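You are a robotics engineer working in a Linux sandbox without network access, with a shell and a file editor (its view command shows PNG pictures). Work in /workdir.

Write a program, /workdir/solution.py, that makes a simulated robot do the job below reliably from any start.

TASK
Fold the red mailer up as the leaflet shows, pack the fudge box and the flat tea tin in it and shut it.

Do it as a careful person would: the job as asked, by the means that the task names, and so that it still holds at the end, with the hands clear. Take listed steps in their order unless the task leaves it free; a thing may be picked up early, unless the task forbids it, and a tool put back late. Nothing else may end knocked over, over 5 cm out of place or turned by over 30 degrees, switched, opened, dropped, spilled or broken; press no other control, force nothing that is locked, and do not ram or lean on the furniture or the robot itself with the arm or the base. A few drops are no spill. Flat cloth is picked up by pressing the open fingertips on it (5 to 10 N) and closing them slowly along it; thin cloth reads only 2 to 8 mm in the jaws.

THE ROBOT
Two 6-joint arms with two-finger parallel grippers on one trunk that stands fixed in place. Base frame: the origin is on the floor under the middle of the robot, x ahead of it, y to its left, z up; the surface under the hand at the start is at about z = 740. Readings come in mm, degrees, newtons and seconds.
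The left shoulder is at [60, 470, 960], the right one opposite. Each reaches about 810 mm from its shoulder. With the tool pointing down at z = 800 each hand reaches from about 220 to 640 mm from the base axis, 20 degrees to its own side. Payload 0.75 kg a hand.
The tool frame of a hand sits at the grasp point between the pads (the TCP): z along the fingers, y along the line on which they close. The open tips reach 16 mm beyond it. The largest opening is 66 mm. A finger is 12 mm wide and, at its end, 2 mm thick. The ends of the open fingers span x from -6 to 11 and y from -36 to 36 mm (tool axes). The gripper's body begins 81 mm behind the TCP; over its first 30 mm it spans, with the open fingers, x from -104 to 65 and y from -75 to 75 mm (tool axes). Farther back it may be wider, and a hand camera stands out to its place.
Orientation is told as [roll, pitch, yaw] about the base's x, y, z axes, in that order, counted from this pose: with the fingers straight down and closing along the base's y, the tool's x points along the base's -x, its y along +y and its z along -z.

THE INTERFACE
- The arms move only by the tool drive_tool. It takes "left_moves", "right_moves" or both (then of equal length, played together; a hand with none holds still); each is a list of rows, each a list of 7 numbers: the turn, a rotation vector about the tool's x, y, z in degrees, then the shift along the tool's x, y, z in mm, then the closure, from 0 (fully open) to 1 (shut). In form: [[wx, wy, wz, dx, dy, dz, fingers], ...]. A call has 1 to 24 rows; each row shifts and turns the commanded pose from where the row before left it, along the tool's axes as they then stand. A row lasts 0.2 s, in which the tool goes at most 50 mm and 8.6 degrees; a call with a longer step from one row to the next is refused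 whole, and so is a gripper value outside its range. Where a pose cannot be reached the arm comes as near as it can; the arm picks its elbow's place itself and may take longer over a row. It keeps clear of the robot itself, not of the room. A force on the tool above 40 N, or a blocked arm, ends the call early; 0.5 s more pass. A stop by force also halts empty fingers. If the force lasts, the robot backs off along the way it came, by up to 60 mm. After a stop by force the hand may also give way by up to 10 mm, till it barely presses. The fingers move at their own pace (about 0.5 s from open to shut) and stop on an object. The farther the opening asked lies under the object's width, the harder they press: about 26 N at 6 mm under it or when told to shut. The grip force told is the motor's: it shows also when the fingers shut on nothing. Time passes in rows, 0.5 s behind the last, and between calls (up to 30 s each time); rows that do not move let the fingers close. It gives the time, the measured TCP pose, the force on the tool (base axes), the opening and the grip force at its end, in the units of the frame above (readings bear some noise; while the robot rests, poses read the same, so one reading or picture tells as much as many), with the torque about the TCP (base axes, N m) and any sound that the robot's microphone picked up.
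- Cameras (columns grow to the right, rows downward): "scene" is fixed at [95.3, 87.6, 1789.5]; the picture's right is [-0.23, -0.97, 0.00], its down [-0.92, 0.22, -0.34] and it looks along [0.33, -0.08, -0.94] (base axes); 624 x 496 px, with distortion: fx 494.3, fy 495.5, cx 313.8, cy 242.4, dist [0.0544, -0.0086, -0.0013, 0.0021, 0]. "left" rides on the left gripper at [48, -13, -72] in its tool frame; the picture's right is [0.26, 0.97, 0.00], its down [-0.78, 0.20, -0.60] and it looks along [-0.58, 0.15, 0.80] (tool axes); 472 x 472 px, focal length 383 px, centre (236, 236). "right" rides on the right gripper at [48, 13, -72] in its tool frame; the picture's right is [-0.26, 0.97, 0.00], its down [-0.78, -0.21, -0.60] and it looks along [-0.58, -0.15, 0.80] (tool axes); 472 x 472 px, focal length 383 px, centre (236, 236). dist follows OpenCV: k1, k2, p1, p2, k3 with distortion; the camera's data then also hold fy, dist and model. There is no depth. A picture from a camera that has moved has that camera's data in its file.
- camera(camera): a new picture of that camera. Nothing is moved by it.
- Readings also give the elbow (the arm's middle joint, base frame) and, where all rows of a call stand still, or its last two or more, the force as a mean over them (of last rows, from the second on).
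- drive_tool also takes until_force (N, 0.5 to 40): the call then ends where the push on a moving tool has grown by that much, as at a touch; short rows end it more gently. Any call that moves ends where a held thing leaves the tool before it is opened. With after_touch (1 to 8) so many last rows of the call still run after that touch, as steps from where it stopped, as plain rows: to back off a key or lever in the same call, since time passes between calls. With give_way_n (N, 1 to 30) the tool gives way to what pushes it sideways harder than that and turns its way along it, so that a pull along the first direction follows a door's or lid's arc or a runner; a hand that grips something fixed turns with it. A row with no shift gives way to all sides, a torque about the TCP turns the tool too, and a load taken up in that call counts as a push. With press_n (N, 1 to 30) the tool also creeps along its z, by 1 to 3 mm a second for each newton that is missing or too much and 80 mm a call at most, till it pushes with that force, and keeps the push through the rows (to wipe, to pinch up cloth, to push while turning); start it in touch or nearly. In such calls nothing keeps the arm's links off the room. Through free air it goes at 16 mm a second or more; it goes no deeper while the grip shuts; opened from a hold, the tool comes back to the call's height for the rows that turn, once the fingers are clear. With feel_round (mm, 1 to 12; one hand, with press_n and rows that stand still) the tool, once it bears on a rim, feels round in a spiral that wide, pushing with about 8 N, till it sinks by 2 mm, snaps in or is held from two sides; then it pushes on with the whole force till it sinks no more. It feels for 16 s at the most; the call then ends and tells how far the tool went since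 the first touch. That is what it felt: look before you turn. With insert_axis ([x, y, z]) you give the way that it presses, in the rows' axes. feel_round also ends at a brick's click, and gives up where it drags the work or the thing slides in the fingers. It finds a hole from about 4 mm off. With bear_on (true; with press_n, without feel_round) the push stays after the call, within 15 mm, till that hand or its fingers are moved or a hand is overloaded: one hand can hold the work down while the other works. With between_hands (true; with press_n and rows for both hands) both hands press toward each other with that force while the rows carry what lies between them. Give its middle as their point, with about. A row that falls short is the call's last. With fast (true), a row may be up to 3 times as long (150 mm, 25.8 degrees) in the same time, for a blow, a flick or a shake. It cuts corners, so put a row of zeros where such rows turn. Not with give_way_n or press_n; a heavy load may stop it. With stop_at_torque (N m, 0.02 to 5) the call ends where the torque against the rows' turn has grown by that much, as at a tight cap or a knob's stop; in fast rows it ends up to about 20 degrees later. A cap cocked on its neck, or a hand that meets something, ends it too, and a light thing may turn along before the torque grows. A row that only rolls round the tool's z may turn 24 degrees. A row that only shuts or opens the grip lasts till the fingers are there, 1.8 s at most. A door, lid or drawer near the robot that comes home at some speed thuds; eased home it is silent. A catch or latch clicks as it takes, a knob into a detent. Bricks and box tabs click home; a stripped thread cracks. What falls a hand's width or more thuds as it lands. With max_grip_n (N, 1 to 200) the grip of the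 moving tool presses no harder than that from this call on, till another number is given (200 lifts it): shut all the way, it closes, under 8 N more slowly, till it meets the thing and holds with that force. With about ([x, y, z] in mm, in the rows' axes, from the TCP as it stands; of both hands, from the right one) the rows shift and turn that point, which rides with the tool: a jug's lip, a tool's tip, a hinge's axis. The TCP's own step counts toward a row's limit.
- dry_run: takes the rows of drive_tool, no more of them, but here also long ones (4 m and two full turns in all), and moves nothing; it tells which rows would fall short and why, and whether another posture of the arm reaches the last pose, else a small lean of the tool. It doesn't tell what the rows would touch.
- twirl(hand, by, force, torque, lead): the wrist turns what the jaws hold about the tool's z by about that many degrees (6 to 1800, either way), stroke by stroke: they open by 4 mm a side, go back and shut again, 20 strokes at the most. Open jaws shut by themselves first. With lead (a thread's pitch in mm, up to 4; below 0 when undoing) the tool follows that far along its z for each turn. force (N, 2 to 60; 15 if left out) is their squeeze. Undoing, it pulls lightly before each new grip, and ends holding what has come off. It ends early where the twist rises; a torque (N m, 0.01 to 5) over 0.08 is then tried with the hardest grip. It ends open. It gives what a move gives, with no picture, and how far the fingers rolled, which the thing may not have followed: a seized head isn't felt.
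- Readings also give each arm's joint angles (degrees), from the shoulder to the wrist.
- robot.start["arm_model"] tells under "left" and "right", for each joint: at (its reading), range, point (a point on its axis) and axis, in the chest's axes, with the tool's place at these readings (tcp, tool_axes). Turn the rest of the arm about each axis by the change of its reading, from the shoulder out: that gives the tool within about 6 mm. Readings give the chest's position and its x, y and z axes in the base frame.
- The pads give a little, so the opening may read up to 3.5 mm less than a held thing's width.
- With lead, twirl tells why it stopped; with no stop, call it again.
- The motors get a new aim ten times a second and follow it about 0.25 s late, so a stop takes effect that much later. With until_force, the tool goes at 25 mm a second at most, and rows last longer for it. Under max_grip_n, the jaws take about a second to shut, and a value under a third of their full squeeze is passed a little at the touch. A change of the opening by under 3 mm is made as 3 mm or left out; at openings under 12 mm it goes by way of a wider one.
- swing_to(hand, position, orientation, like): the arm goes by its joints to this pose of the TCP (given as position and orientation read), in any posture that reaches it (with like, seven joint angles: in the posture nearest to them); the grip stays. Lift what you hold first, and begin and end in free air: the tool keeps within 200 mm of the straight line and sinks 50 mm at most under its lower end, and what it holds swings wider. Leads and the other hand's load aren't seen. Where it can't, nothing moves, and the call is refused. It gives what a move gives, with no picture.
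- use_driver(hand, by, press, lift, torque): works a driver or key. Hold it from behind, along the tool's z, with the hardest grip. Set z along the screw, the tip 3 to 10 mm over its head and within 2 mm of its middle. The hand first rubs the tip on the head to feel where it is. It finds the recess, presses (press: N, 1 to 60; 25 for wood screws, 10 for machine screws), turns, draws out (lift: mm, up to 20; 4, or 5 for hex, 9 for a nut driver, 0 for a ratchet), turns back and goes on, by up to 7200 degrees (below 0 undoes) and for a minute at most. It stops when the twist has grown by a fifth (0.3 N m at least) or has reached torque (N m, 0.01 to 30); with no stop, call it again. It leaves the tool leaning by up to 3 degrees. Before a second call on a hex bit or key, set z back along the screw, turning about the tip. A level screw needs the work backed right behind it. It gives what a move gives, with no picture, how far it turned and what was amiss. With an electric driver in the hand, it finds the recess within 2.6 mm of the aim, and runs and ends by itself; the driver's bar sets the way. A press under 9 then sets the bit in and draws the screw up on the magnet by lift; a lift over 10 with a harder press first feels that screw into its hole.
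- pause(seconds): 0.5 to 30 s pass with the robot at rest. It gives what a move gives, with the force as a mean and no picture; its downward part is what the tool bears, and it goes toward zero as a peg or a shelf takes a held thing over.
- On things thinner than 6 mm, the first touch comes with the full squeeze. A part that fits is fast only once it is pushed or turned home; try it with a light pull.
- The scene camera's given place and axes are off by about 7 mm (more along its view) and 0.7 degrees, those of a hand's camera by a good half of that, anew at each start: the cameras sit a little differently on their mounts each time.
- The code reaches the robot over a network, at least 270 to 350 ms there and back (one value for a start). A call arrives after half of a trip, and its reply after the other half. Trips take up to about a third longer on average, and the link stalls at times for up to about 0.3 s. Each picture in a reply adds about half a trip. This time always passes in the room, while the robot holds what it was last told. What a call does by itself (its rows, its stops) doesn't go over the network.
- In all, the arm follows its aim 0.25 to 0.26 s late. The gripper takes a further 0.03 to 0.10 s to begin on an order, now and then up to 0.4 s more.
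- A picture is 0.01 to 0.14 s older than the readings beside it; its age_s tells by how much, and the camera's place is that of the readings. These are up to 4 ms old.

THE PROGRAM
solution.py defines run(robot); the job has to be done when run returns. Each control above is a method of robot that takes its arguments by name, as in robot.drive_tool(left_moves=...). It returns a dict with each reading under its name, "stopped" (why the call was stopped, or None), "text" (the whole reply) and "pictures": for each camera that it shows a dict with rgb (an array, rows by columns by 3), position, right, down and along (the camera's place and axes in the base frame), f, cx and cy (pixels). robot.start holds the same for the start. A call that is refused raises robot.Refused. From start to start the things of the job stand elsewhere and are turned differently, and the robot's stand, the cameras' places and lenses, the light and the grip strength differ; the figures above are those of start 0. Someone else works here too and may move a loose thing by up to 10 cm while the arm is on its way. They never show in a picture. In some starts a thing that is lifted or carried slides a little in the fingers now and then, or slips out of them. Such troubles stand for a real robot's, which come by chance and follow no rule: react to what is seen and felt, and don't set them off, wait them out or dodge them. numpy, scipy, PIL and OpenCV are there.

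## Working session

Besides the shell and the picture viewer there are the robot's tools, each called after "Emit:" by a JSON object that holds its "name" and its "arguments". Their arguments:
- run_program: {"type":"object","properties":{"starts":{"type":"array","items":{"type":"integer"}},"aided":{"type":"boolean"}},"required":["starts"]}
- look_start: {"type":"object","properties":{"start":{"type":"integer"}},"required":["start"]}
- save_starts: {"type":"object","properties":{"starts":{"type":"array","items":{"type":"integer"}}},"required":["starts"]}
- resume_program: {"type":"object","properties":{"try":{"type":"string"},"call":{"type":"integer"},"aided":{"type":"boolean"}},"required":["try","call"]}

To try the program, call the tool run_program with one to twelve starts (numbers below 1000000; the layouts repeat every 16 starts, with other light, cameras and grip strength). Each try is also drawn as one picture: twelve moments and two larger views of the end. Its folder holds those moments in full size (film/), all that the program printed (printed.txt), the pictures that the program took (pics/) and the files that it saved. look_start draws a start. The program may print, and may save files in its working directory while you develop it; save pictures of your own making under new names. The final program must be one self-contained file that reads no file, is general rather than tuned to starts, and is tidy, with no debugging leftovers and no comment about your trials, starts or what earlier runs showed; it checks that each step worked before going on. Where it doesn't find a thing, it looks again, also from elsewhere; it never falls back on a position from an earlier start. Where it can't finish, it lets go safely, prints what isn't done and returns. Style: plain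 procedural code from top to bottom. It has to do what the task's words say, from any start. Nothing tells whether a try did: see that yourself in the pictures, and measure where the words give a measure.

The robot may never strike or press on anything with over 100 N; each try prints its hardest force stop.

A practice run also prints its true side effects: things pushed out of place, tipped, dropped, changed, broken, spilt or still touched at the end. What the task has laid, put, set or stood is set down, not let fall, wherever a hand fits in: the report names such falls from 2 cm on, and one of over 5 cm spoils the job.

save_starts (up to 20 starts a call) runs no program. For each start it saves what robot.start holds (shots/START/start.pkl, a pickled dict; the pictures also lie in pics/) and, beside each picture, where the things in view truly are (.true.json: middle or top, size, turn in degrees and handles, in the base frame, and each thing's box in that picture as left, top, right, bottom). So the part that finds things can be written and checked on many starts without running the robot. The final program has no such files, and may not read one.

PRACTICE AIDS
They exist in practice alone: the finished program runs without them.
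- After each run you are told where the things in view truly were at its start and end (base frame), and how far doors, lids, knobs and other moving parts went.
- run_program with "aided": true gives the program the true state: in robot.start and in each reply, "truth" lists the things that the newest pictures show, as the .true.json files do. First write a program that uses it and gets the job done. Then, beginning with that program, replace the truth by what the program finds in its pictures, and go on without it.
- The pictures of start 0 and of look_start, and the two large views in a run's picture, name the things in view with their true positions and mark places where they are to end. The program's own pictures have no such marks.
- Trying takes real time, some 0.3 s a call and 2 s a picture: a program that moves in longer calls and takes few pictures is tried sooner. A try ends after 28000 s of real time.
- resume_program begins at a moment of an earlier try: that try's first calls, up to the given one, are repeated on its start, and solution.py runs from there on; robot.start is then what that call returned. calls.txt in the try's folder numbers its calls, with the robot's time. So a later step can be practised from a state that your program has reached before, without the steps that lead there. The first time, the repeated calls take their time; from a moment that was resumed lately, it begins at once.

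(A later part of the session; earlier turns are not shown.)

Emit:
{"name": "resume_program", "arguments": {"try": "024_start13", "call": 151, "aided": true}}

```text
start 13: the program ran to its end; ended at 553 s after 48 calls; force stops 0; side effects: gift mailer front is still touched; picture: runs/027_start13/film.png
truly, at the start (base frame, mm): red mailer middle [330.0, -1.0, 741.0], turned -79.0 degrees; fudge box middle [269.0, 352.0, 748.0], turned 148.0 degrees; red mailer inside top [334.0, 0.0, 743.0], turned -79.0 degrees; flat tea tin middle [351.0, -321.0, 748.0], turned 112.0 degrees; red mailer left back ear middle [387.0, 120.0, 741.0], turned to 0.0 degrees (shut 90.0, open 0.0); red mailer left lid wing middle [468.0, 126.0, 741.0], turned to 0.0 degrees (shut 90.0, open 0.0); red mailer left inner wall middle [295.0, 177.0, 741.0], turned to -0.0 degrees (shut 90.0, open 0.0); red mailer right outer wall middle [353.0, -116.0, 741.0], turned to -0.0 degrees (shut 90.0, open 0.0); red mailer left wall top middle [301.0, 146.0, 741.0], turned to -0.0 degrees (shut 90.0, open 0.0); red mailer right wall top middle [360.0, -148.0, 741.0], turned to -0.0 degrees (shut 90.0, open 0.0); red mailer right front ear middle [274.0, -122.0, 741.0], turned to -0.0 degrees (shut 90.0, open 0.0); red mailer right inner wall middle [366.0, -179.0, 741.0], turned to -0.0 degrees (shut 90.0, open 0.0); red mailer left outer wall middle [308.0, 114.0, 741.0], turned to -0.0 degrees (shut 90.0, open 0.0); red mailer right back ear middle [429.0, -91.0, 741.0], turned to 0.0 degrees (shut 90.0, open 0.0); red mailer front wall middle [252.0, -17.0, 741.0], turned to 0.0 degrees (shut 90.0, open 0.0); red mailer back wall middle [410.0, 15.0, 741.0],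 turned to -0.0 degrees (shut 90.0, open 0.0)
truly, at the end (base frame, mm): red mailer middle [378.0, -10.0, 742.0], turned -91.0 degrees; fudge box middle [269.0, 352.0, 748.0], turned 148.0 degrees; red mailer inside top [382.0, -10.0, 743.0], turned -91.0 degrees; flat tea tin middle [351.0, -321.0, 748.0], turned 112.0 degrees; red mailer left front ear middle [351.0, 77.0, 769.0], turned to 87.0 degrees (shut 90.0, open 0.0); red mailer right inner wall middle [376.0, -107.0, 805.0], turned to 53.3 degrees (shut 90.0, open 0.0); red mailer front wall middle [326.0, -9.0, 770.0], turned to 89.3 degrees (shut 90.0, open 0.0); red mailer right front ear middle [347.0, -95.0, 769.0], turned to 88.2 degrees (shut 90.0, open 0.0); red mailer right wall top middle [375.0, -133.0, 791.0], turned to 51.2 degrees (shut 90.0, open 0.0); red mailer right outer wall middle [376.0, -116.0, 765.0], turned to 51.9 degrees (shut 90.0, open 0.0); red mailer left back ear middle [412.0, 76.0, 771.0], turned to 85.2 degrees (shut 90.0, open 0.0); red mailer left outer wall middle [381.0, 107.0, 742.0], turned to 0.6 degrees (shut 90.0, open 0.0); red mailer right back ear middle [408.0, -97.0, 771.0], turned to 85.7 degrees (shut 90.0, open 0.0); red mailer right lid wing middle [439.0, -109.0, 849.0], turned to 1.1 degrees (shut 90.0, open 0.0); red mailer left wall top middle [381.0, 140.0, 742.0], turned to 0.1 degrees (shut 90.0, open 0.0); red mailer back wall middle [433.0, -11.0, 770.0], turned to 83.6 degrees (shut 90.0, open 0.0)
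truly, parts that move: red mailer left back ear turns from 90 (shut) to 0 (open) degrees: 0 at the start, 0 to 88.3 on the way, 85.2 at the end; red mailer left lid wing turns from 90 (shut) to 0 (open) degrees: 0 at the start, 0 to 0.1 on the way, 0.1 at the end; red mailer left inner wall turns from 90 (shut) to 0 (open) degrees: -0 at the start, -0 to -0 on the way, -0 at the end; red mailer right outer wall turns from 90 (shut) to 0 (open) degrees: -0 at the start, -0 to 90.4 on the way, 51.9 at the end; red mailer left wall top turns from 90 (shut) to 0 (open) degrees: -0 at the start, -0 to 0.1 on the way, 0.1 at the end; red mailer right wall top turns from 90 (shut) to 0 (open) degrees: -0 at the start, -0 to 91.1 on the way, 51.2 at the end; red mailer right front ear turns from 90 (shut) to 0 (open) degrees: -0 at the start, -0 to 90.1 on the way, 88.2 at the end; red mailer right inner wall turns from 90 (shut) to 0 (open) degrees: -0 at the start, -0 to 95.7 on the way, 53.3 at the end
in=4 Rout=41 Rtop=32 box 379 -5 741 yaw -90 tilt 0
[177] ear l:[-87.   15.4  29.8] e[-0.9 -0.6  0.1] F[ 2.  0. 18.] | B=93 F=80 Lbe=88 Lfe=87 Rin=4 Rout=40 Rtop=32 box 383 -5 742 yaw -88 tilt 0
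[179] free l:[-88.4 -13.4  99.3] e[-1.3 -2.2 -2.3] F[ 4.  1. -2.] | B=85 F=80 Lbe=85 Lfe=87 Rin=4 Rout=40 Rtop=32 box 383 -5 741 yaw -88 tilt 0
[184] front l:[-41.8 -51.9  39.9] e[ 0.2 -0.4 -1.6] F[ 1. -1. 15.] | B=82 F=89 Lbe=85 Lfe=87 Rin=4 Rout=40 Rtop=31 box 379 -9 742 yaw -90 tilt 0
[188] at r:[148.3   0.2  63.1] e[-0.  -1.8 -0.8] F[ 3. -1.  1.] | B=82 F=89 Lbe=85 Lfe=87 Rbe=86 Rfe=88 Rin=7 Rout=48 Rtop=44 box 379 -9 742 yaw -90 tilt 0
[189] roll 59 gap 63.5 r:[109.8  -0.3  65.8] e[ 0.  -2.3 -2.6] F[ 4. -0.  1.] | B=82 F=89 Lbe=85 Lfe=87 Rbe=86 Rfe=88 Rin=6 Rout=76 Rtop=42 box 380 -9 742 yaw -90 tilt 0
[190] roll 83 gap 53.0 r:[83.2  0.9 53.2] e[ 4.6 -1.1 -4.6] F[ 4. -0.  3.] | B=82 F=89 Lbe=85 Lfe=87 Rbe=90 Rfe=90 Rin=11 Rout=90 Rtop=73 box 380 -9 741 yaw -90 tilt 0
[191] roll 106 gap 40.2 r:[72.2 -1.1 47.8] e[-1.3 -3.1 -1.3] F[ 3. -0.  4.] | B=83 F=89 Lbe=85 Lfe=87 Rbe=90 Rfe=90 Rin=27 Rout=90 Rtop=85 box 379 -9 741 yaw -90 tilt 0
[192] roll 130 gap 32.0 r:[72.8 -0.8 40.2] e[-1.5 -2.8  0. ] F[ 1. -1.  4.] | B=83 F=89 Lbe=85 Lfe=87 Rbe=90 Rfe=90 Rin=46 Rout=90 Rtop=90 box 379 -9 741 yaw -90 tilt 0
   !! 193 stopped in row 4 (right hand): the held thing left the tool; the commanded pose is now the measured one
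[193] roll 154 gap 22.8 r:[77.5  1.1 35.8] e[0.3 0.1 0.3] F[ 3. -1.  1.] | B=84 F=89 Lbe=85 Lfe=87 Rbe=90 Rfe=90 Rin=66 Rout=90 Rtop=91 box 380 -8 741 yaw -90 tilt 0
[194] roll 178 gap 17.2 r:[78.8  5.1 35.6] e[-5.4  3.1  6.8] F[4. 2. 3.] | B=84 F=89 Lbe=85 Lfe=87 Rbe=90 Rfe=90 Rin=93 Rout=90 Rtop=76 box 382 -6 741 yaw -88 tilt 0
[195] shut 17.0 r:[78.7  5.2 35.6] e[-5.5  3.2  6.8] F[4. 1. 3.] | B=84 F=89 Lbe=85 Lfe=87 Rbe=90 Rfe=90 Rin=94 Rout=90 Rtop=76 box 382 -6 741 yaw -88 tilt 0
[196] down 16.8 r:[78.9  5.3 35.6] e[-5.3  3.3  6.8] F[ 2. -0. 16.] | B=84 F=89 Lbe=85 Lfe=87 Rbe=90 Rfe=90 Rin=96 Rout=90 Rtop=74 box 382 -6 741 yaw -88 tilt 0
[197] open r:[82.2  5.8 30.1] e[-1.9  3.8  1.3] F[-2.  2.  4.] | B=84 F=88 Lbe=85 Lfe=87 Rbe=89 Rfe=89 Rin=83 Rout=88 Rtop=77 box 382 -7 741 yaw -89 tilt 0
[198] out r:[ 85.6 -31.   89.4] e[ 1.4 -2.3 -2.3] F[-3.  2. -1.] | B=84 F=89 Lbe=85 Lfe=87 Rbe=86 Rfe=88 Rin=53 Rout=52 Rtop=51 box 378 -10 742 yaw -91 tilt 0
[199] done | B=84 F=89 Lbe=85 Lfe=87 Rbe=86 Rfe=88 Rin=53 Rout=52 Rtop=51 box 378 -10 742 yaw -91 tilt 0
```

```bash
cd /workdir; ls; wc -l src/*.py dev/*.py; cat src/10_core.py
```

```text
__pycache__
dev
pics
runs
shots
solution.py
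src
start0
   366 src/10_core.py
   275 src/20_blank.py
    44 src/30_model.py
   155 src/40_acts.py
    58 src/50_walls.py
    68 src/55_ears.py
   112 src/60_rolls.py
    36 dev/cal1.py
    38 dev/cal2.py
    49 dev/dry.py
    10 dev/e1.py
    30 dev/e10.py
    20 dev/e11.py
    35 dev/e12.py
    11 dev/e13.py
     4 dev/e14.py
    19 dev/e15.py
     5 dev/e16.py
     7 dev/e17.py
     3 dev/e18.py
    20 dev/e2.py
    18 dev/e3.py
    35 dev/e4.py
    11 dev/e5.py
    18 dev/e6.py
    20 dev/e7.py
    17 dev/e8.py
    27 dev/e9.py
   117 dev/geo.py
    82 dev/harness.py
    27 dev/kin.py
    77 dev/lib0.py
    14 dev/mont.py
    51 dev/opt.py
    56 dev/vis0.py
  1935 total
import cv2
import numpy as np
from scipy.ndimage import gaussian_filter, map_coordinates
from scipy.spatial.transform import Rotation

# Lengths are in mm, angles in degrees, forces in N.

SIDE = {"left": 1, "right": -1}
OTHER = {"left": "right", "right": "left"}
TABLE = 740.0
UP = np.array([0.0, 0.0, 1.0])
STATE = {}


class Failed(Exception):
    """A step did not work and cannot be made good."""


# ---------------------------------------------------------------- geometry

def unit(v):
    v = np.array(v, float)
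    return v / np.linalg.norm(v)


def turn(vector):
    return Rotation.from_rotvec(vector, degrees=True).as_matrix()


def turn_of(matrix):
    return Rotation.from_matrix(matrix).as_rotvec(degrees=True)


def rot_x(a):
    c, s = np.cos(np.radians(a)), np.sin(np.radians(a))
    return np.array([[1, 0, 0], [0, c, -s], [0, s, c]])


def rot_y(a):
    c, s = np.cos(np.radians(a)), np.sin(np.radians(a))
    return np.array([[c, 0, s], [0, 1, 0], [-s, 0, c]])


def rot_z(a):
    c, s = np.cos(np.radians(a)), np.sin(np.radians(a))
    return np.array([[c, -s, 0], [s, c, 0], [0, 0, 1]])


def cos(a):
    return np.cos(np.radians(a))


def sin(a):
    return np.sin(np.radians(a))


def heading(v):
    return np.degrees(np.arctan2(v[1], v[0]))


def wrap(a, period=360):
    return (a + period / 2) % period - period / 2


def frame(z, x):
    """Tool axes with the fingers along z and the tool's x as near as can be to x."""
    z, x = unit(z), np.array(x, float)
    x = unit(x - z * (x @ z))
    return np.column_stack([x, np.cross(z, x), z])


def fit(misfit, start, spread, scales, rounds=4):
    """Least squares that heeds outliers less and less; `spread` is how far each unknown may be from `start`."""
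    start, spread = np.array(start, float), np.array(spread, float)
    x, nudges = np.zeros(len(start)), np.minimum(0.02, 0.05 / spread)
    for scale in np.repeat(scales, rounds):
        r = misfit(start + x * spread)
        slopes = np.array([(misfit(start + (x + nudge) * spread) - r) / nudge.sum() for nudge in np.diag(nudges)]).T
        weighted = slopes.T / (1 + (r / scale) ** 2) / (2 * scale) ** 2
        x = x - np.linalg.solve(weighted @ slopes + np.eye(len(x)), weighted @ r + x)
    return start + x * spread


# ---------------------------------------------------------------- the arms

FLANGE = np.array([[0.0, 0, 1], [0, 1, 0], [-1, 0, 0]])
TOOL_DOWN = np.diag([-1.0, 1, -1])
LIMITS = np.array([[-175, 175], [-104, 70], [2, 178], [-175, 175], [-105, 126], [-175, 175.0]])
FRICTION = np.array([0.16, 1.15, 0.45, 0.14, 0.17, 0.22])  # degrees that a moving joint trails its aim
STIFFNESS = np.array([2.5, 3.2, 3.2, 1.4, 2.2, 0.4])  # N m per degree
PARKED = np.array([-10.0, -10, 80, 0, 100, 0])
ALOFT = np.array([22.0, -4, 106])
TIP = np.array([3.0, 0, 16])


def shoulder(hand):
    return np.array([60.0, 470 * SIDE[hand], 960])


def chain(hand, q):
    """TCP, tool axes, and a point on and the axis of each joint."""
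    s, base = SIDE[hand], shoulder(hand)
    a0 = rot_z(-s * q[0])
    a1 = a0 @ rot_y(q[1])
    a2 = a1 @ rot_y(q[2] - 90)
    a3 = a2 @ rot_x(-s * q[3])
    a4 = a3 @ rot_y(q[4])
    a5 = a4 @ rot_x(-s * q[5])
    elbow = base + a1 @ [60, 0, 300]
    wrist = elbow + 300 * a2[:, 0]
    points = np.array([base, base, elbow, wrist, wrist, wrist])
    axes = np.array([-s * UP, a0[:, 1], a1[:, 1], -s * a2[:, 0], a3[:, 1], -s * a4[:, 0]])
    return wrist + 199.7 * a5[:, 0], a5 @ FLANGE, points, axes


def forward(hand, q):
    return chain(hand, q)[:2]


def inverse(hand, p, axes, near=(0, 0, 0, 0, 60, 0)):
    """Joint angles for a TCP pose, or None where it is out of reach."""
    s, flange = SIDE[hand], axes @ FLANGE.T
    w = p - 199.7 * flange[:, 0] - shoulder(hand)
    span, upper, crook = np.linalg.norm(w), np.hypot(60, 300), np.arctan2(60, 300)
    if not 100 < span < upper + 299.5:
        return None
    at_shoulder = np.arccos((upper ** 2 + span ** 2 - 300 ** 2) / (2 * upper * span))
    at_elbow = np.arccos((upper ** 2 + 300 ** 2 - span ** 2) / (2 * upper * 300))
    lift = np.degrees(np.arctan2(np.hypot(w[0], w[1]), w[2]) - at_shoulder - crook)
    bend = np.degrees(np.pi - at_elbow + crook)
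    m = (rot_z(heading(w)) @ rot_y(lift + bend - 90)).T @ flange
    found = [np.array([-s * heading(w), lift, bend, -s * heading((-k * m[2, 0], k * m[1, 0])),
                       k * np.degrees(np.arccos(np.clip(m[0, 0], -1, 1))), -s * heading((k * m[0, 2], k * m[0, 1]))])
             for k in (1, -1)]
    return min(found, key=lambda q: np.abs(q - near)[3:].sum())


def within_limits(q, margin=2):
    return q is not None and np.all(q > LIMITS[:, 0] + margin) and np.all(q < LIMITS[:, 1] - margin)


def joint_torques(hand, q, point, force):
    _, _, points, axes = chain(hand, q)
    return (np.cross((point - points) / 1000, force) * axes).sum(1)


def sag(hand, q):
    """How far the joints settle beyond their aim under the arm's weight."""
    p, axes, points, _ = chain(hand, q)
    masses = ((0.8, 0.4 * points[0] + 0.6 * points[2]), (0.7, (points[2] + points[3]) / 2), (0.9, p - 125 * axes[:, 2]))
    out = rot_z(-SIDE[hand] * q[0])[:, 0]
    torque = sum(0.00981 * mass * (centre - points[0]) @ out for mass, centre in masses)
    return np.array([0, 1.4 + 0.22 * (torque - 7.3), 0.1, 0, 0, 0])


def read_pose(hand):
    reply = STATE["reply"]
    axes = Rotation.from_euler("xyz", reply[hand + "_orientation"], degrees=True).as_matrix() @ TOOL_DOWN
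    return np.array(reply[hand + "_position"], float), axes


def read_joints(hand):
    told = np.delete(np.array(STATE["reply"][hand + "_joint angles"], float), 2)
    q = inverse(hand, *read_pose(hand), told)
    return told if q is None or np.abs(q - told).max() > 1 else (q + told) / 2


def true_joints(hand):
    return read_joints(hand) + STATE[hand]["offset"]


def true_pose(hand):
    """Where the TCP is, going by the readings and the calibration."""
    q, (p, axes) = read_joints(hand), read_pose(hand)
    p0, axes0 = forward(hand, q)
    p1, axes1 = forward(hand, q + STATE[hand]["offset"])
    return p + p1 - p0, axes1


def true_point(hand, point=TIP):
    p, axes = true_pose(hand)
    return p + axes @ point


def wanted_pose(hand):
    return forward(hand, STATE[hand]["want"])


def opening(hand):
    return STATE["reply"][hand + "_grip_width"]


def force_on(hand):
    reply = STATE["reply"]
    return np.array(reply.get(hand + "_mean force", reply[hand + "_wrist_force"]), float)


def start_from_here(hand):
    """After a stop the robot holds the arm where it is; its aim is then only roughly known."""
    arm = STATE[hand]
    arm.update(want=true_joints(hand), way=np.zeros(6), trim=np.zeros(6), push=np.zeros(3), aim_known=False)
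    arm["aim"] = aim_for(hand)


def aim_for(hand):
    """The pose to command so that the soft joints come to the wanted angles and give the wanted push."""
    arm = STATE[hand]
    q = arm["want"]
    p, axes = forward(hand, q)
    load = joint_torques(hand, q, p + axes @ TIP, arm["push"]) / STIFFNESS
    return forward(hand, q - arm["offset"] - sag(hand, q) + FRICTION * arm["way"] + arm["trim"] + load)


def send(robot, aims, **options):
    """Plays lists of (position, axes, closure), one list for each hand. False if it was stopped."""
    count = len(next(iter(aims.values())))
    for first in range(0, count, 24):
        moves = {}
        for hand, poses in aims.items():
            p, axes = STATE[hand]["aim"]
            moves[hand + "_moves"] = []
            for p1, axes1, closure in poses[first:first + 24]:
                row = [*turn_of(axes.T @ axes1), *axes.T @ (p1 - p), closure]
                moves[hand + "_moves"].append([float(v) for v in row])
                p, axes = p1, axes1
            STATE[hand]["aim"] = p, axes
        STATE["reply"] = robot.drive_tool(**moves, **options)
        if STATE["reply"]["stopped"]:
            for hand in aims:
                start_from_here(hand)
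            return False
    return True


def follow(robot, paths, rest=1, **options):
    """Plays lists of (true joint angles, opening, push), one list for each hand, in step with each other."""
    aims = {hand: [] for hand in paths}
    count = max(len(path) for path in paths.values())

    def add_row():
        new = {hand: aim_for(hand) for hand in paths}
        old = {hand: aims[hand][-1][:2] if aims[hand] else STATE[hand]["aim"] for hand in paths}
        turns = {hand: turn_of(old[hand][1].T @ new[hand][1]) for hand in paths}
        parts = int(max(max(np.linalg.norm(new[h][0] - old[h][0]) / 48, np.linalg.norm(turns[h]) / 8.4) for h in paths)) + 1
        for hand in paths:
            for k in np.arange(1, parts + 1) / parts:
                aims[hand].append((old[hand][0] + k * (new[hand][0] - old[hand][0]), old[hand][1] @ turn(k * turns[hand]),
                                   float(np.clip(1 - STATE[hand]["gap"] / 66, 0, 1))))

    for i in range(count + rest):
        steps = {hand: path[min(i, len(path) - 1)] for hand, path in paths.items()}
        reverses = False
        for hand, (q, _, _) in steps.items():
            arm = STATE[hand]
            way = np.clip(arm["way"] + (q - arm["want"]) / 0.06, -1, 1)
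            reverses |= np.any((np.abs(way - arm["way"]) * FRICTION > 0.8) & (np.abs(q - arm["want"]) > 0.15))
            arm["way"] = way
        if reverses:
            add_row()
        for hand, (q, gap, push) in steps.items():
            STATE[hand].update(want=q, gap=gap, push=push)
        add_row()
    return send(robot, aims, **options)


def station(point, axes, at=TIP, gap=None, push=(0, 0, 0)):
    """A pose on the way: the tool's point `at` lies on `point`; the opening and push are those on arrival."""
    return dict(point=np.array(point, float), axes=axes, at=np.array(at, float), gap=gap, push=np.array(push, float))


def plan(routes, step=6.0, swing=6.0):
    """Joint paths through lists of stations; the hands pass their n-th stations together."""
    paths = {hand: [] for hand in routes}
    now = {hand: (STATE[hand]["want"], STATE[hand]["gap"], STATE[hand]["push"]) for hand in routes}
    for i in range(max(len(route) for route in routes.values())):
        legs, rows = {}, 1
        for hand, route in routes.items():
            goal = route[min(i, len(route) - 1)]
            p, axes = forward(hand, now[hand][0])
            start, vector = p + axes @ goal["at"], turn_of(axes.T @ goal["axes"])
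            gap = now[hand][1] if goal["gap"] is None else goal["gap"]
            legs[hand] = goal, start, axes, vector, gap
            rows = max(rows, np.linalg.norm(goal["point"] - start) / step, np.linalg.norm(vector) / swing,
                       abs(gap - now[hand][1]) / (4 * step), np.linalg.norm(goal["push"] - now[hand][2]) / 5)
        rows = int(np.ceil(rows - 0.01))
        for hand, (goal, start, axes, vector, gap) in legs.items():
            q, gap0, push0 = now[hand]
            for k in np.arange(1, rows + 1) / rows:
                turned = axes @ turn(k * vector)
                point = start + k * (goal["point"] - start)
                q = inverse(hand, point - turned @ goal["at"], turned, q)
                if not within_limits(q):
                    raise Failed(f"the {hand} arm cannot reach {np.round(point)}")
                paths[hand].append((q, gap0 + k * (gap - gap0), push0 + k * (goal["push"] - push0)))
            now[hand] = paths[hand][-1]
    return paths


def move(robot, routes, step=6.0, swing=6.0, rest=1, **options):
    return follow(robot, plan(routes, step, swing), rest, **options)


def settle(robot, hands, within=1.0, tries=3):
    """Trims the aim of free hands until their fingertips are where they are wanted."""
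    for _ in range(tries):
        paths = {}
        for hand in hands:
            arm = STATE[hand]
            p, axes = wanted_pose(hand)
            if np.linalg.norm(true_point(hand) - p - axes @ TIP) > within:
                error = arm["want"] - true_joints(hand)
                moves = np.abs(error) > [0.05, 0.08, 0.1, 0.15, 0.15, 0.3]
                arm["way"] = np.where(moves, np.sign(error), arm["way"])
                arm["trim"] = np.clip(arm["trim"] + np.where(moves, 0.8 * error, 0), -1, 1)
                paths[hand] = [(arm["want"], arm["gap"], arm["push"])]
        if not paths:
            return
        follow(robot, paths)


def joint_line(hand, q0, q1, step=40.0):
    count = 1
    while True:
        line = [q0 + (q1 - q0) * k / count for k in range(count + 1)]
        poses = [forward(hand, q) for q in line]
        if all(np.linalg.norm(a[0] - b[0]) < step and np.linalg.norm(turn_of(a[1].T @ b[1])) < 7.5
               for a, b in zip(poses, poses[1:])):
            return line[1:]
        count += max(1, count // 4)


def swing_joints(robot, goals, gap=None, step=40.0, rest=2):
    """Takes hands through free air, by their joints, through lists of joint angles."""
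    paths = {}
    for hand, postures in goals.items():
        line = [STATE[hand]["want"]]
        for q in postures:
            line += joint_line(hand, line[-1], q, step)
        line.insert(-1, 0.3 * line[-2] + 0.7 * line[-1])
        paths[hand] = [(q, STATE[hand]["gap"] if gap is None else gap, np.zeros(3)) for q in line[1:]]
        STATE[hand]["trim"] = 0.5 * STATE[hand]["trim"]
    return follow(robot, paths, rest)


def swing_to(robot, hand, q):
    """Lets the robot itself bring a free hand to a posture; its aim is known afterwards."""
    STATE[hand].update(want=q, way=np.zeros(6), trim=np.zeros(6), push=np.zeros(3))
    p, axes = aim_for(hand)
    angles = Rotation.from_matrix(axes @ TOOL_DOWN).as_euler("xyz", degrees=True)
    STATE["reply"] = robot.swing_to(hand=hand, position=p.tolist(), orientation=angles.tolist(),
                                    like=np.insert(q, 2, 0).tolist())
    STATE[hand].update(aim=(p, axes), aim_known=True)
    if STATE["reply"]["stopped"]:
        start_from_here(hand)


def take_arms(robot):
    """Parks both arms, out of the scene camera's way, at a known aim."""
    STATE["reply"] = robot.start
    for hand in SIDE:
        p, axes = read_pose(hand)
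        picture = robot.start["pictures"][hand]
        STATE[hand] = dict(offset=np.zeros(6), gap=66.0, lens=axes.T @ (picture["position"] - p),
                           view=axes.T @ camera_axes(picture))
    for hand in SIDE:
        swing_to(robot, hand, PARKED)
```

```bash
cd /workdir; cat src/20_blank.py src/30_model.py
```

```text
# ---------------------------------------------------------------- pictures

def camera_axes(picture):
    u, _, v = np.linalg.svd(np.column_stack([picture["right"], picture["down"], picture["along"]]))
    return u @ v


def look(robot, name):
    """A new picture, with the camera's place and axes as calibrated."""
    picture = dict(robot.camera(camera=name)["pictures"][name], name=name)
    if name == "scene":
        picture["place"], picture["axes"] = STATE.get("scene", (picture["position"], camera_axes(picture)))
    else:
        p, axes = true_pose(name)
        picture.update(place=p + axes @ STATE[name]["lens"], axes=axes @ STATE[name]["view"], joints=read_joints(name))
    return picture


def project(picture, points):
    d = (np.asarray(points, float) - picture["place"]) @ picture["axes"]
    depth = np.maximum(d[..., 2], 1.0)
    x, y = d[..., 0] / depth, d[..., 1] / depth
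    if "dist" in picture:
        k1, k2, p1, p2, k3 = picture["dist"]
        r = x * x + y * y
        gain = 1 + r * (k1 + r * (k2 + r * k3))
        x, y = x * gain + 2 * p1 * x * y + p2 * (r + 2 * x * x), y * gain + p1 * (r + 2 * y * y) + 2 * p2 * x * y
    return np.stack([picture["cx"] + picture["f"] * x, picture["cy"] + picture.get("fy", picture["f"]) * y], -1)


def sight_lines(picture, pixels):
    """Directions to pixels, in the camera's own axes."""
    if not len(pixels):
        return np.zeros((0, 3))
    matrix = np.array([[picture["f"], 0, picture["cx"]], [0, picture.get("fy", picture["f"]), picture["cy"]], [0, 0, 1]])
    xy = cv2.undistortPoints(np.array(pixels, float).reshape(-1, 1, 2), matrix, np.array(picture.get("dist", np.zeros(5))))
    return np.c_[xy[:, 0], np.ones(len(xy))]


def on_level(place, axes, lines, height):
    """Where lines of sight meet a level plane, and how far away that is."""
    w = lines @ axes.T
    reach = (height - place[2]) / np.minimum(w[:, 2], -0.05)
    return place + reach[:, None] * w, reach


def sample(image, pixels):
    return map_coordinates(image, [pixels[..., 1], pixels[..., 0]], order=1, mode="nearest")


def redness(rgb):
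    """How red each pixel is, whatever the light, and how bright."""
    a = gaussian_filter(rgb.astype(np.float32), (0.7, 0.7, 0))
    return (a[..., 0] - a[..., 1]) / (a.sum(-1) + 30), a.mean(-1)


def mask_edge(mask, shortest, step):
    """Pixels on the border of a mask, with their outward normals."""
    contours, _ = cv2.findContours(mask, cv2.RETR_LIST, cv2.CHAIN_APPROX_NONE)
    points = np.vstack([c[:, 0] for c in contours if len(c) > shortest] + [np.zeros((0, 2))])[::step]
    points = points[np.all((points > 6) & (points < np.array(mask.shape[::-1]) - 7), axis=1)]
    down, right = np.gradient(gaussian_filter(mask.astype(np.float32), 2))
    normals = -np.c_[sample(right, points), sample(down, points)]
    return points, normals / (np.linalg.norm(normals, axis=1)[:, None] + 1e-9)


def sharpen(image, points, normals):
    """Moves edge pixels to where the image falls most steeply along their normals."""
    t = np.arange(-3, 3.01, 0.25)
    fall = np.maximum(-np.diff(sample(image, points[:, None] + t[:, None] * normals[:, None]), axis=1), 0) ** 2
    return points + normals * ((fall * (t[1:] - 0.125)).sum(1) / (fall.sum(1) + 1e-9))[:, None]


def red_edge(picture, step=3):
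    """Lines of sight to where red card borders on the table."""
    rgb = picture["rgb"]
    red, bright = redness(rgb)
    mask = cv2.morphologyEx((red > 0.2).astype(np.uint8), cv2.MORPH_OPEN, np.ones((3, 3)))
    points, normals = mask_edge(mask, 25, step)
    outside = points + (4 if picture["name"] == "scene" else 8) * normals
    good = (sample(bright, outside) > 0.75 * sample(bright, points - 4 * normals)) & (sample(red, outside) < 0.17)
    excess = gaussian_filter(rgb[..., 0].astype(np.float32) - rgb[..., 1], 0.7)
    return sight_lines(picture, sharpen(excess, points[good], normals[good]))


# ---------------------------------------------------------------- the flat blank
# The mailer's own frame has its origin under the middle of the base, x along
# the base's long side and y towards the lid.

CARD = 3.0
HALF_OUTLINE = np.array(
    [(10 * sin(a), -109.8 + 10 * cos(a)) for a in range(0, 91, 18)]
    + [(85, -109.8), (85, -107.5), (108, -105.9), (131.8, -91.8), (131.8, -56), (129, -54.5), (86, -54.5), (86, -53),
       (146.5, -53), (146.5, -48.5), (153, -48.5), (208.7, -45.6), (208.7, 45.6), (153, 48.5), (146.5, 48.5),
       (146.5, 53), (86, 53), (86, 54.5), (129, 54.5), (131.8, 56), (131.8, 91.8), (108, 105.9), (85, 107.5),
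       (85, 109.8), (77.3, 109.8), (77.3, 112), (90, 115.3), (100.8, 122.3), (112.6, 134.4), (125.6, 153.8),
       (125.6, 185.3), (77.3, 202.3), (77.3, 209), (72.2, 209)]
    + [(51.2 + 21 * cos(a), 240 + 21 * sin(a)) for a in range(0, 91, 18)])
OUTLINE = np.vstack([HALF_OUTLINE, HALF_OUTLINE[::-1] * [-1, 1]])


def distance_map():
    """Signed distance from the blank's outline, in quarter millimetre cells."""
    inside = np.zeros((480 * 4, 560 * 4), np.uint8)
    slots = [np.array([(79, -11), (83.8, -11), (83.8, 11), (79, 11)]) * [s, 1] for s in (1, -1)]
    for polygon, value in ((OUTLINE, 1), (slots[0], 0), (slots[1], 0)):
        cv2.fillPoly(inside, [np.round((polygon + [280, 170]) * 64).astype(np.int32)], value, shift=4)
    return (cv2.distanceTransform(1 - inside, cv2.DIST_L2, 0) - cv2.distanceTransform(inside, cv2.DIST_L2, 0)) / 4


OUTLINE_DISTANCE = distance_map()


def to_room(points, box=None):
    x, y, yaw = STATE["box"] if box is None else box
    return np.asarray(points, float) @ rot_z(yaw).T + [x, y, TABLE]


def to_box(points, box=None):
    x, y, yaw = STATE["box"] if box is None else box
    return (np.asarray(points, float) - [x, y, TABLE]) @ rot_z(yaw)


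def outline_misfit(box, place, axes, lines):
    """How far edge points lie off the flat blank's outline, in about pixels."""
    points, reach = on_level(place, axes, lines, TABLE + CARD)
    return sample(OUTLINE_DISTANCE, (to_box(points, box)[:, :2] + [280, 170]) * 4) * 380 / reach


def table_view(picture, height, cell):
    """The picture laid onto a level plane, with the places of its cells; rows run along y, columns along x."""
    x, y = np.meshgrid(np.arange(-150, 950, cell), np.arange(-700, 700, cell))
    pixels = project(picture, np.stack([x, y, np.full(x.shape, height)], -1)).astype(np.float32)
    return cv2.remap(np.ascontiguousarray(picture["rgb"]), pixels[..., 0], pixels[..., 1], cv2.INTER_LINEAR), x, y


def find_blank(picture):
    """Place and turn of the flat blank in a scene picture, or None."""
    view, x, y = table_view(picture, TABLE + CARD, 4.0)
    red, _ = redness(view)
    wood = (view[..., 0].astype(float) > 1.25 * view[..., 2] + 8) & (red < 0.17)
    evidence = ((red > 0.2) * 1.0 - wood).astype(np.float32)
    best = (0.0, None)
    for yaw in range(-180, 180, 4):
        shape = np.zeros((141, 141), np.float32)
        cv2.fillPoly(shape, [np.round((OUTLINE @ rot_z(yaw)[:2, :2].T / 4 + 70) * 16).astype(np.int32)], 1, shift=4)
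        _, score, _, (column, row) = cv2.minMaxLoc(cv2.matchTemplate(evidence, shape, cv2.TM_CCORR))
        if score / shape.sum() > best[0]:
            best = score / shape.sum(), np.array([x[0, column + 70], y[row + 70, 0], yaw], float)
    if best[0] < 0.45:
        return None
    lines = red_edge(picture, 1)
    return fit(lambda box: outline_misfit(box, picture["place"], picture["axes"], lines), best[1], [20, 20, 10], [2, 0.4])


# ---------------------------------------------------------------- calibration

HAND_CORNERS = np.array([[3, 36, 16], [3, -36, 16], [0, 75, -81], [0, -75, -81], [-104, 25, -85], [-104, -25, -85],
                         [65, 0, -85]])


def finger_edge(pictures):
    """Pixels on the border of the hand's own open fingers, which stay put in all of its pictures."""
    image = gaussian_filter(np.percentile([p["rgb"][..., 0] for p in pictures], 80, axis=0).astype(np.float32), 0.7)
    mask = cv2.morphologyEx((image < 0.55 * np.median(image[60:300, 150:320])).astype(np.uint8), cv2.MORPH_OPEN,
                            np.ones((3, 3)))
    points, normals = mask_edge(mask, 300, 3)
    near_tips = points[:, 1] < 330
    return sharpen(-image, points[near_tips], normals[near_tips])


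def finger_misfit(picture, lens, view, pixels):
    misfit = np.full(len(pixels), 1e3)
    for s in (1, -1):
        corners = np.array([[26, 55.5 * s, -44], [8.1, 34.1 * s, 16], [8.1, 33.1 * s, 16], [-2.1, 33.1 * s, 16],
                            [-20, 38 * s, -44]])
        seen = project(dict(picture, place=lens, axes=view), corners)
        for a, b in zip(seen, seen[1:]):
            off = pixels - a - np.clip((pixels - a) @ (b - a) / ((b - a) @ (b - a)), 0, 1)[:, None] * (b - a)
            signed = np.linalg.norm(off, axis=1) * np.sign(s * (off @ [(b - a)[1], -(b - a)[0]]))
            misfit = np.where(np.abs(signed) < np.abs(misfit), signed, misfit)
    return misfit


def in_free_air(hand, line, floor):
    """Whether a hand stays above `floor`, off the robot's platform and short of the leaflet along a joint path."""
    for q in line:
        p, axes = forward(hand, q)
        corners = p + HAND_CORNERS @ axes.T
        if corners[:, 2].min() < floor or corners[:, 0].max() > 570 or np.any((corners[:, 0] < 215) & (corners[:, 2] < 870)):
            return False
    return True


def calibration_postures(hand, count):
    """Postures, as unlike each other as can be, from which a hand's camera sees much of the blank."""
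    dice, postures = np.random.default_rng(0), []
    for _ in range(4000):
        target = to_room([dice.uniform(-90, 90), dice.uniform(-30, 130), 0])
        out, lean = unit((target - shoulder(hand)) * [1, 1, 0]), dice.uniform(0, 55)
        axes = frame(rot_z(dice.uniform(-70, 70)) @ out * sin(lean) - cos(lean) * UP, rot_z(dice.uniform(-100, 100)) @ -out)
        gaze = axes @ STATE[hand]["view"] @ unit([0, -0.2, 1])
        q = inverse(hand, target - gaze * dice.uniform(250, 380) - axes @ STATE[hand]["lens"], axes)
        if gaze[2] < -0.78 and within_limits(q, 8) and q[4] > 15 and abs(q[3]) < 80 and q[2] > 40 and in_free_air(hand, [q], 820):
            postures.append(q)
    chosen, scale = postures[:1], np.array([10, 12, 15, 25, 15, 60])
    while len(chosen) < count:
        chosen.append(max(postures, key=lambda q: min(np.linalg.norm((q - c) / scale) for c in chosen)))
    order = [STATE[hand]["want"]]
    while chosen:
        chosen.sort(key=lambda q: -np.abs(q - order[-1]).max())
        q = chosen.pop()
        if in_free_air(hand, joint_line(hand, order[-1], q), 790):
            order.append(q)
    return order[1:]


def fit_calibration(scene, views, box):
    """Joint offsets, camera mounts and the blank's place that make all pictures agree; and the misfit left."""
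    edges = {hand: [red_edge(p, 8) for p in views[hand]] for hand in SIDE}
    fingers = {hand: finger_edge(views[hand]) for hand in SIDE}
    scene_lines = red_edge(scene, 2)
    scene_lines = scene_lines[np.abs(outline_misfit(box, scene["place"], scene["axes"], scene_lines)) < 3]
    spread = np.r_[np.tile([0.7, 0.4, 0.4, 3, 2, 3, 6, 6, 6, 0.4, 0.4, 0.4], 2), 7, 7, 12, 0.8, 0.8, 0.8, 50, 50, 10]

    def unpack(x):
        arms = {hand: dict(offset=v[:6], lens=STATE[hand]["lens"] + v[6:9], view=turn(v[9:]) @ STATE[hand]["view"])
                for hand, v in zip(SIDE, x[:24].reshape(2, 12))}
        return arms, (scene["place"] + x[24:27], turn(x[27:30]) @ scene["axes"]), box + x[30:]

    def misfits(x):
        arms, camera, blank = unpack(x)
        parts = [2 * outline_misfit(blank, *camera, scene_lines)]
        for hand, arm in arms.items():
            parts.append(finger_misfit(views[hand][0], arm["lens"], arm["view"], fingers[hand]))
            for picture, lines in zip(views[hand], edges[hand]):
                p, axes = forward(hand, picture["joints"] + arm["offset"])
                parts.append(outline_misfit(blank, p + axes @ arm["lens"], axes @ arm["view"], lines))
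        return parts

    x = fit(lambda x: np.concatenate(misfits(x)), np.zeros(len(spread)), spread, [15, 6, 2, 0.7], 6)
    return unpack(x), [np.median(np.abs(part)) for part in misfits(x) if len(part) > 15]


def locate_blank(robot):
    for _ in range(3):
        scene = look(robot, "scene")
        box = find_blank(scene)
        if box is not None:
            STATE["box"] = box
            return scene
    raise Failed("the flat mailer is not to be seen")


def calibrate(robot):
    """Uses the flat blank as a target to find where the joints and cameras truly are."""
    for _ in range(4):
        scene, views = locate_blank(robot), {hand: [] for hand in SIDE}
        box = STATE["box"]
        for hand in SIDE:
            for q in calibration_postures(hand, 7):
                swing_joints(robot, {hand: [q]}, gap=66.0)
                views[hand].append(look(robot, hand))
            swing_joints(robot, {hand: [PARKED]})
        locate_blank(robot)
        if np.abs(wrap(STATE["box"] - box)).max() < 1:
            (arms, camera, box), misfit = fit_calibration(scene, views, box)
            if np.percentile(misfit, 80) < 1.3:
                STATE.update(scene=camera, box=box)
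                for hand in SIDE:
                    STATE[hand].update(arms[hand], want=STATE[hand]["want"] + arms[hand]["offset"])
                return
    raise Failed("the hands' pictures of the flat mailer do not agree with each other")


# ---------------------------------------------------------------- the mailer's panels

END = {"left": -1, "right": 1}  # the end of the base, along its x, that each hand works on


def mirrored(half):
    return half + [(-x, y) for x, y in half[::-1]]


def panel_table():
    """For each panel: the panel that it hangs on, the way out from that, the crease's place and the outline."""
    ear = [(85, 54.5), (129, 54.5), (131.8, 56), (131.8, 91.8), (108, 105.9), (85, 107.5)]
    wing = [(77.3, 112), (90, 115.3), (100.8, 122.3), (112.6, 134.4), (125.6, 153.8), (125.6, 185.3), (77.3, 202.3)]
    tuck = [(72.2, 209)] + [(51.2 + 21 * cos(a), 240 + 21 * sin(a)) for a in (0, 30, 60, 90)]
    table = {"base": (None, (0, 0), 0, mirrored([(88, -51.5), (88, 51.5)])),
             "front": ("base", (0, -1), 51.5, mirrored([(85, -51.5), (85, -109.8), (10, -109.8), (6, -101.5)])),
             "back": ("base", (0, 1), 51.5, mirrored([(85, 51.5), (85, 110)])),
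             "lid": ("back", (0, 1), 110, mirrored([(77.3, 110), (77.3, 209)])),
             "tuck": ("lid", (0, 1), 209, mirrored(tuck))}
    for side, s in END.items():
        for name, parent, outline in (
                ("front ear", "front", [(x, -y) for x, y in ear]), ("back ear", "back", ear), ("wing", "lid", wing),
                ("outer", "base", [(88, -53), (146.5, -53), (146.5, 53), (88, 53)]),
                ("top", side + " outer", [(146.5, -48.5), (153, -48.5), (153, 48.5), (146.5, 48.5)]),
                ("inner", side + " top", [(153, -48.5), (208.7, -45.6), (208.7, 45.6), (153, 48.5)])):
            table[f"{side} {name}"] = parent, (s, 0), outline[0][0], [(s * x, y) for x, y in outline]
    return {name: (parent, np.array([*out, 0.0]), crease, np.array([(x, y, CARD / 2) for x, y in outline]))
            for name, (parent, out, crease, outline) in table.items()}


PANELS = panel_table()


def panel_poses(folds):
    """Axes and origin that take each panel from the flat blank to where the folds put it."""
    poses = {"base": (np.eye(3), np.zeros(3))}
    for name, (parent, out, crease, _) in list(PANELS.items())[1:]:
        angle, pivot = folds.get(name, 0.0), out * crease + UP * CARD / 2
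        bend = rot_x(out[1] * angle) if out[1] else rot_y(-out[0] * angle)
        axes, origin = poses[parent]
        poses[name] = axes @ bend, origin + axes @ (pivot - bend @ pivot)
    return poses
```

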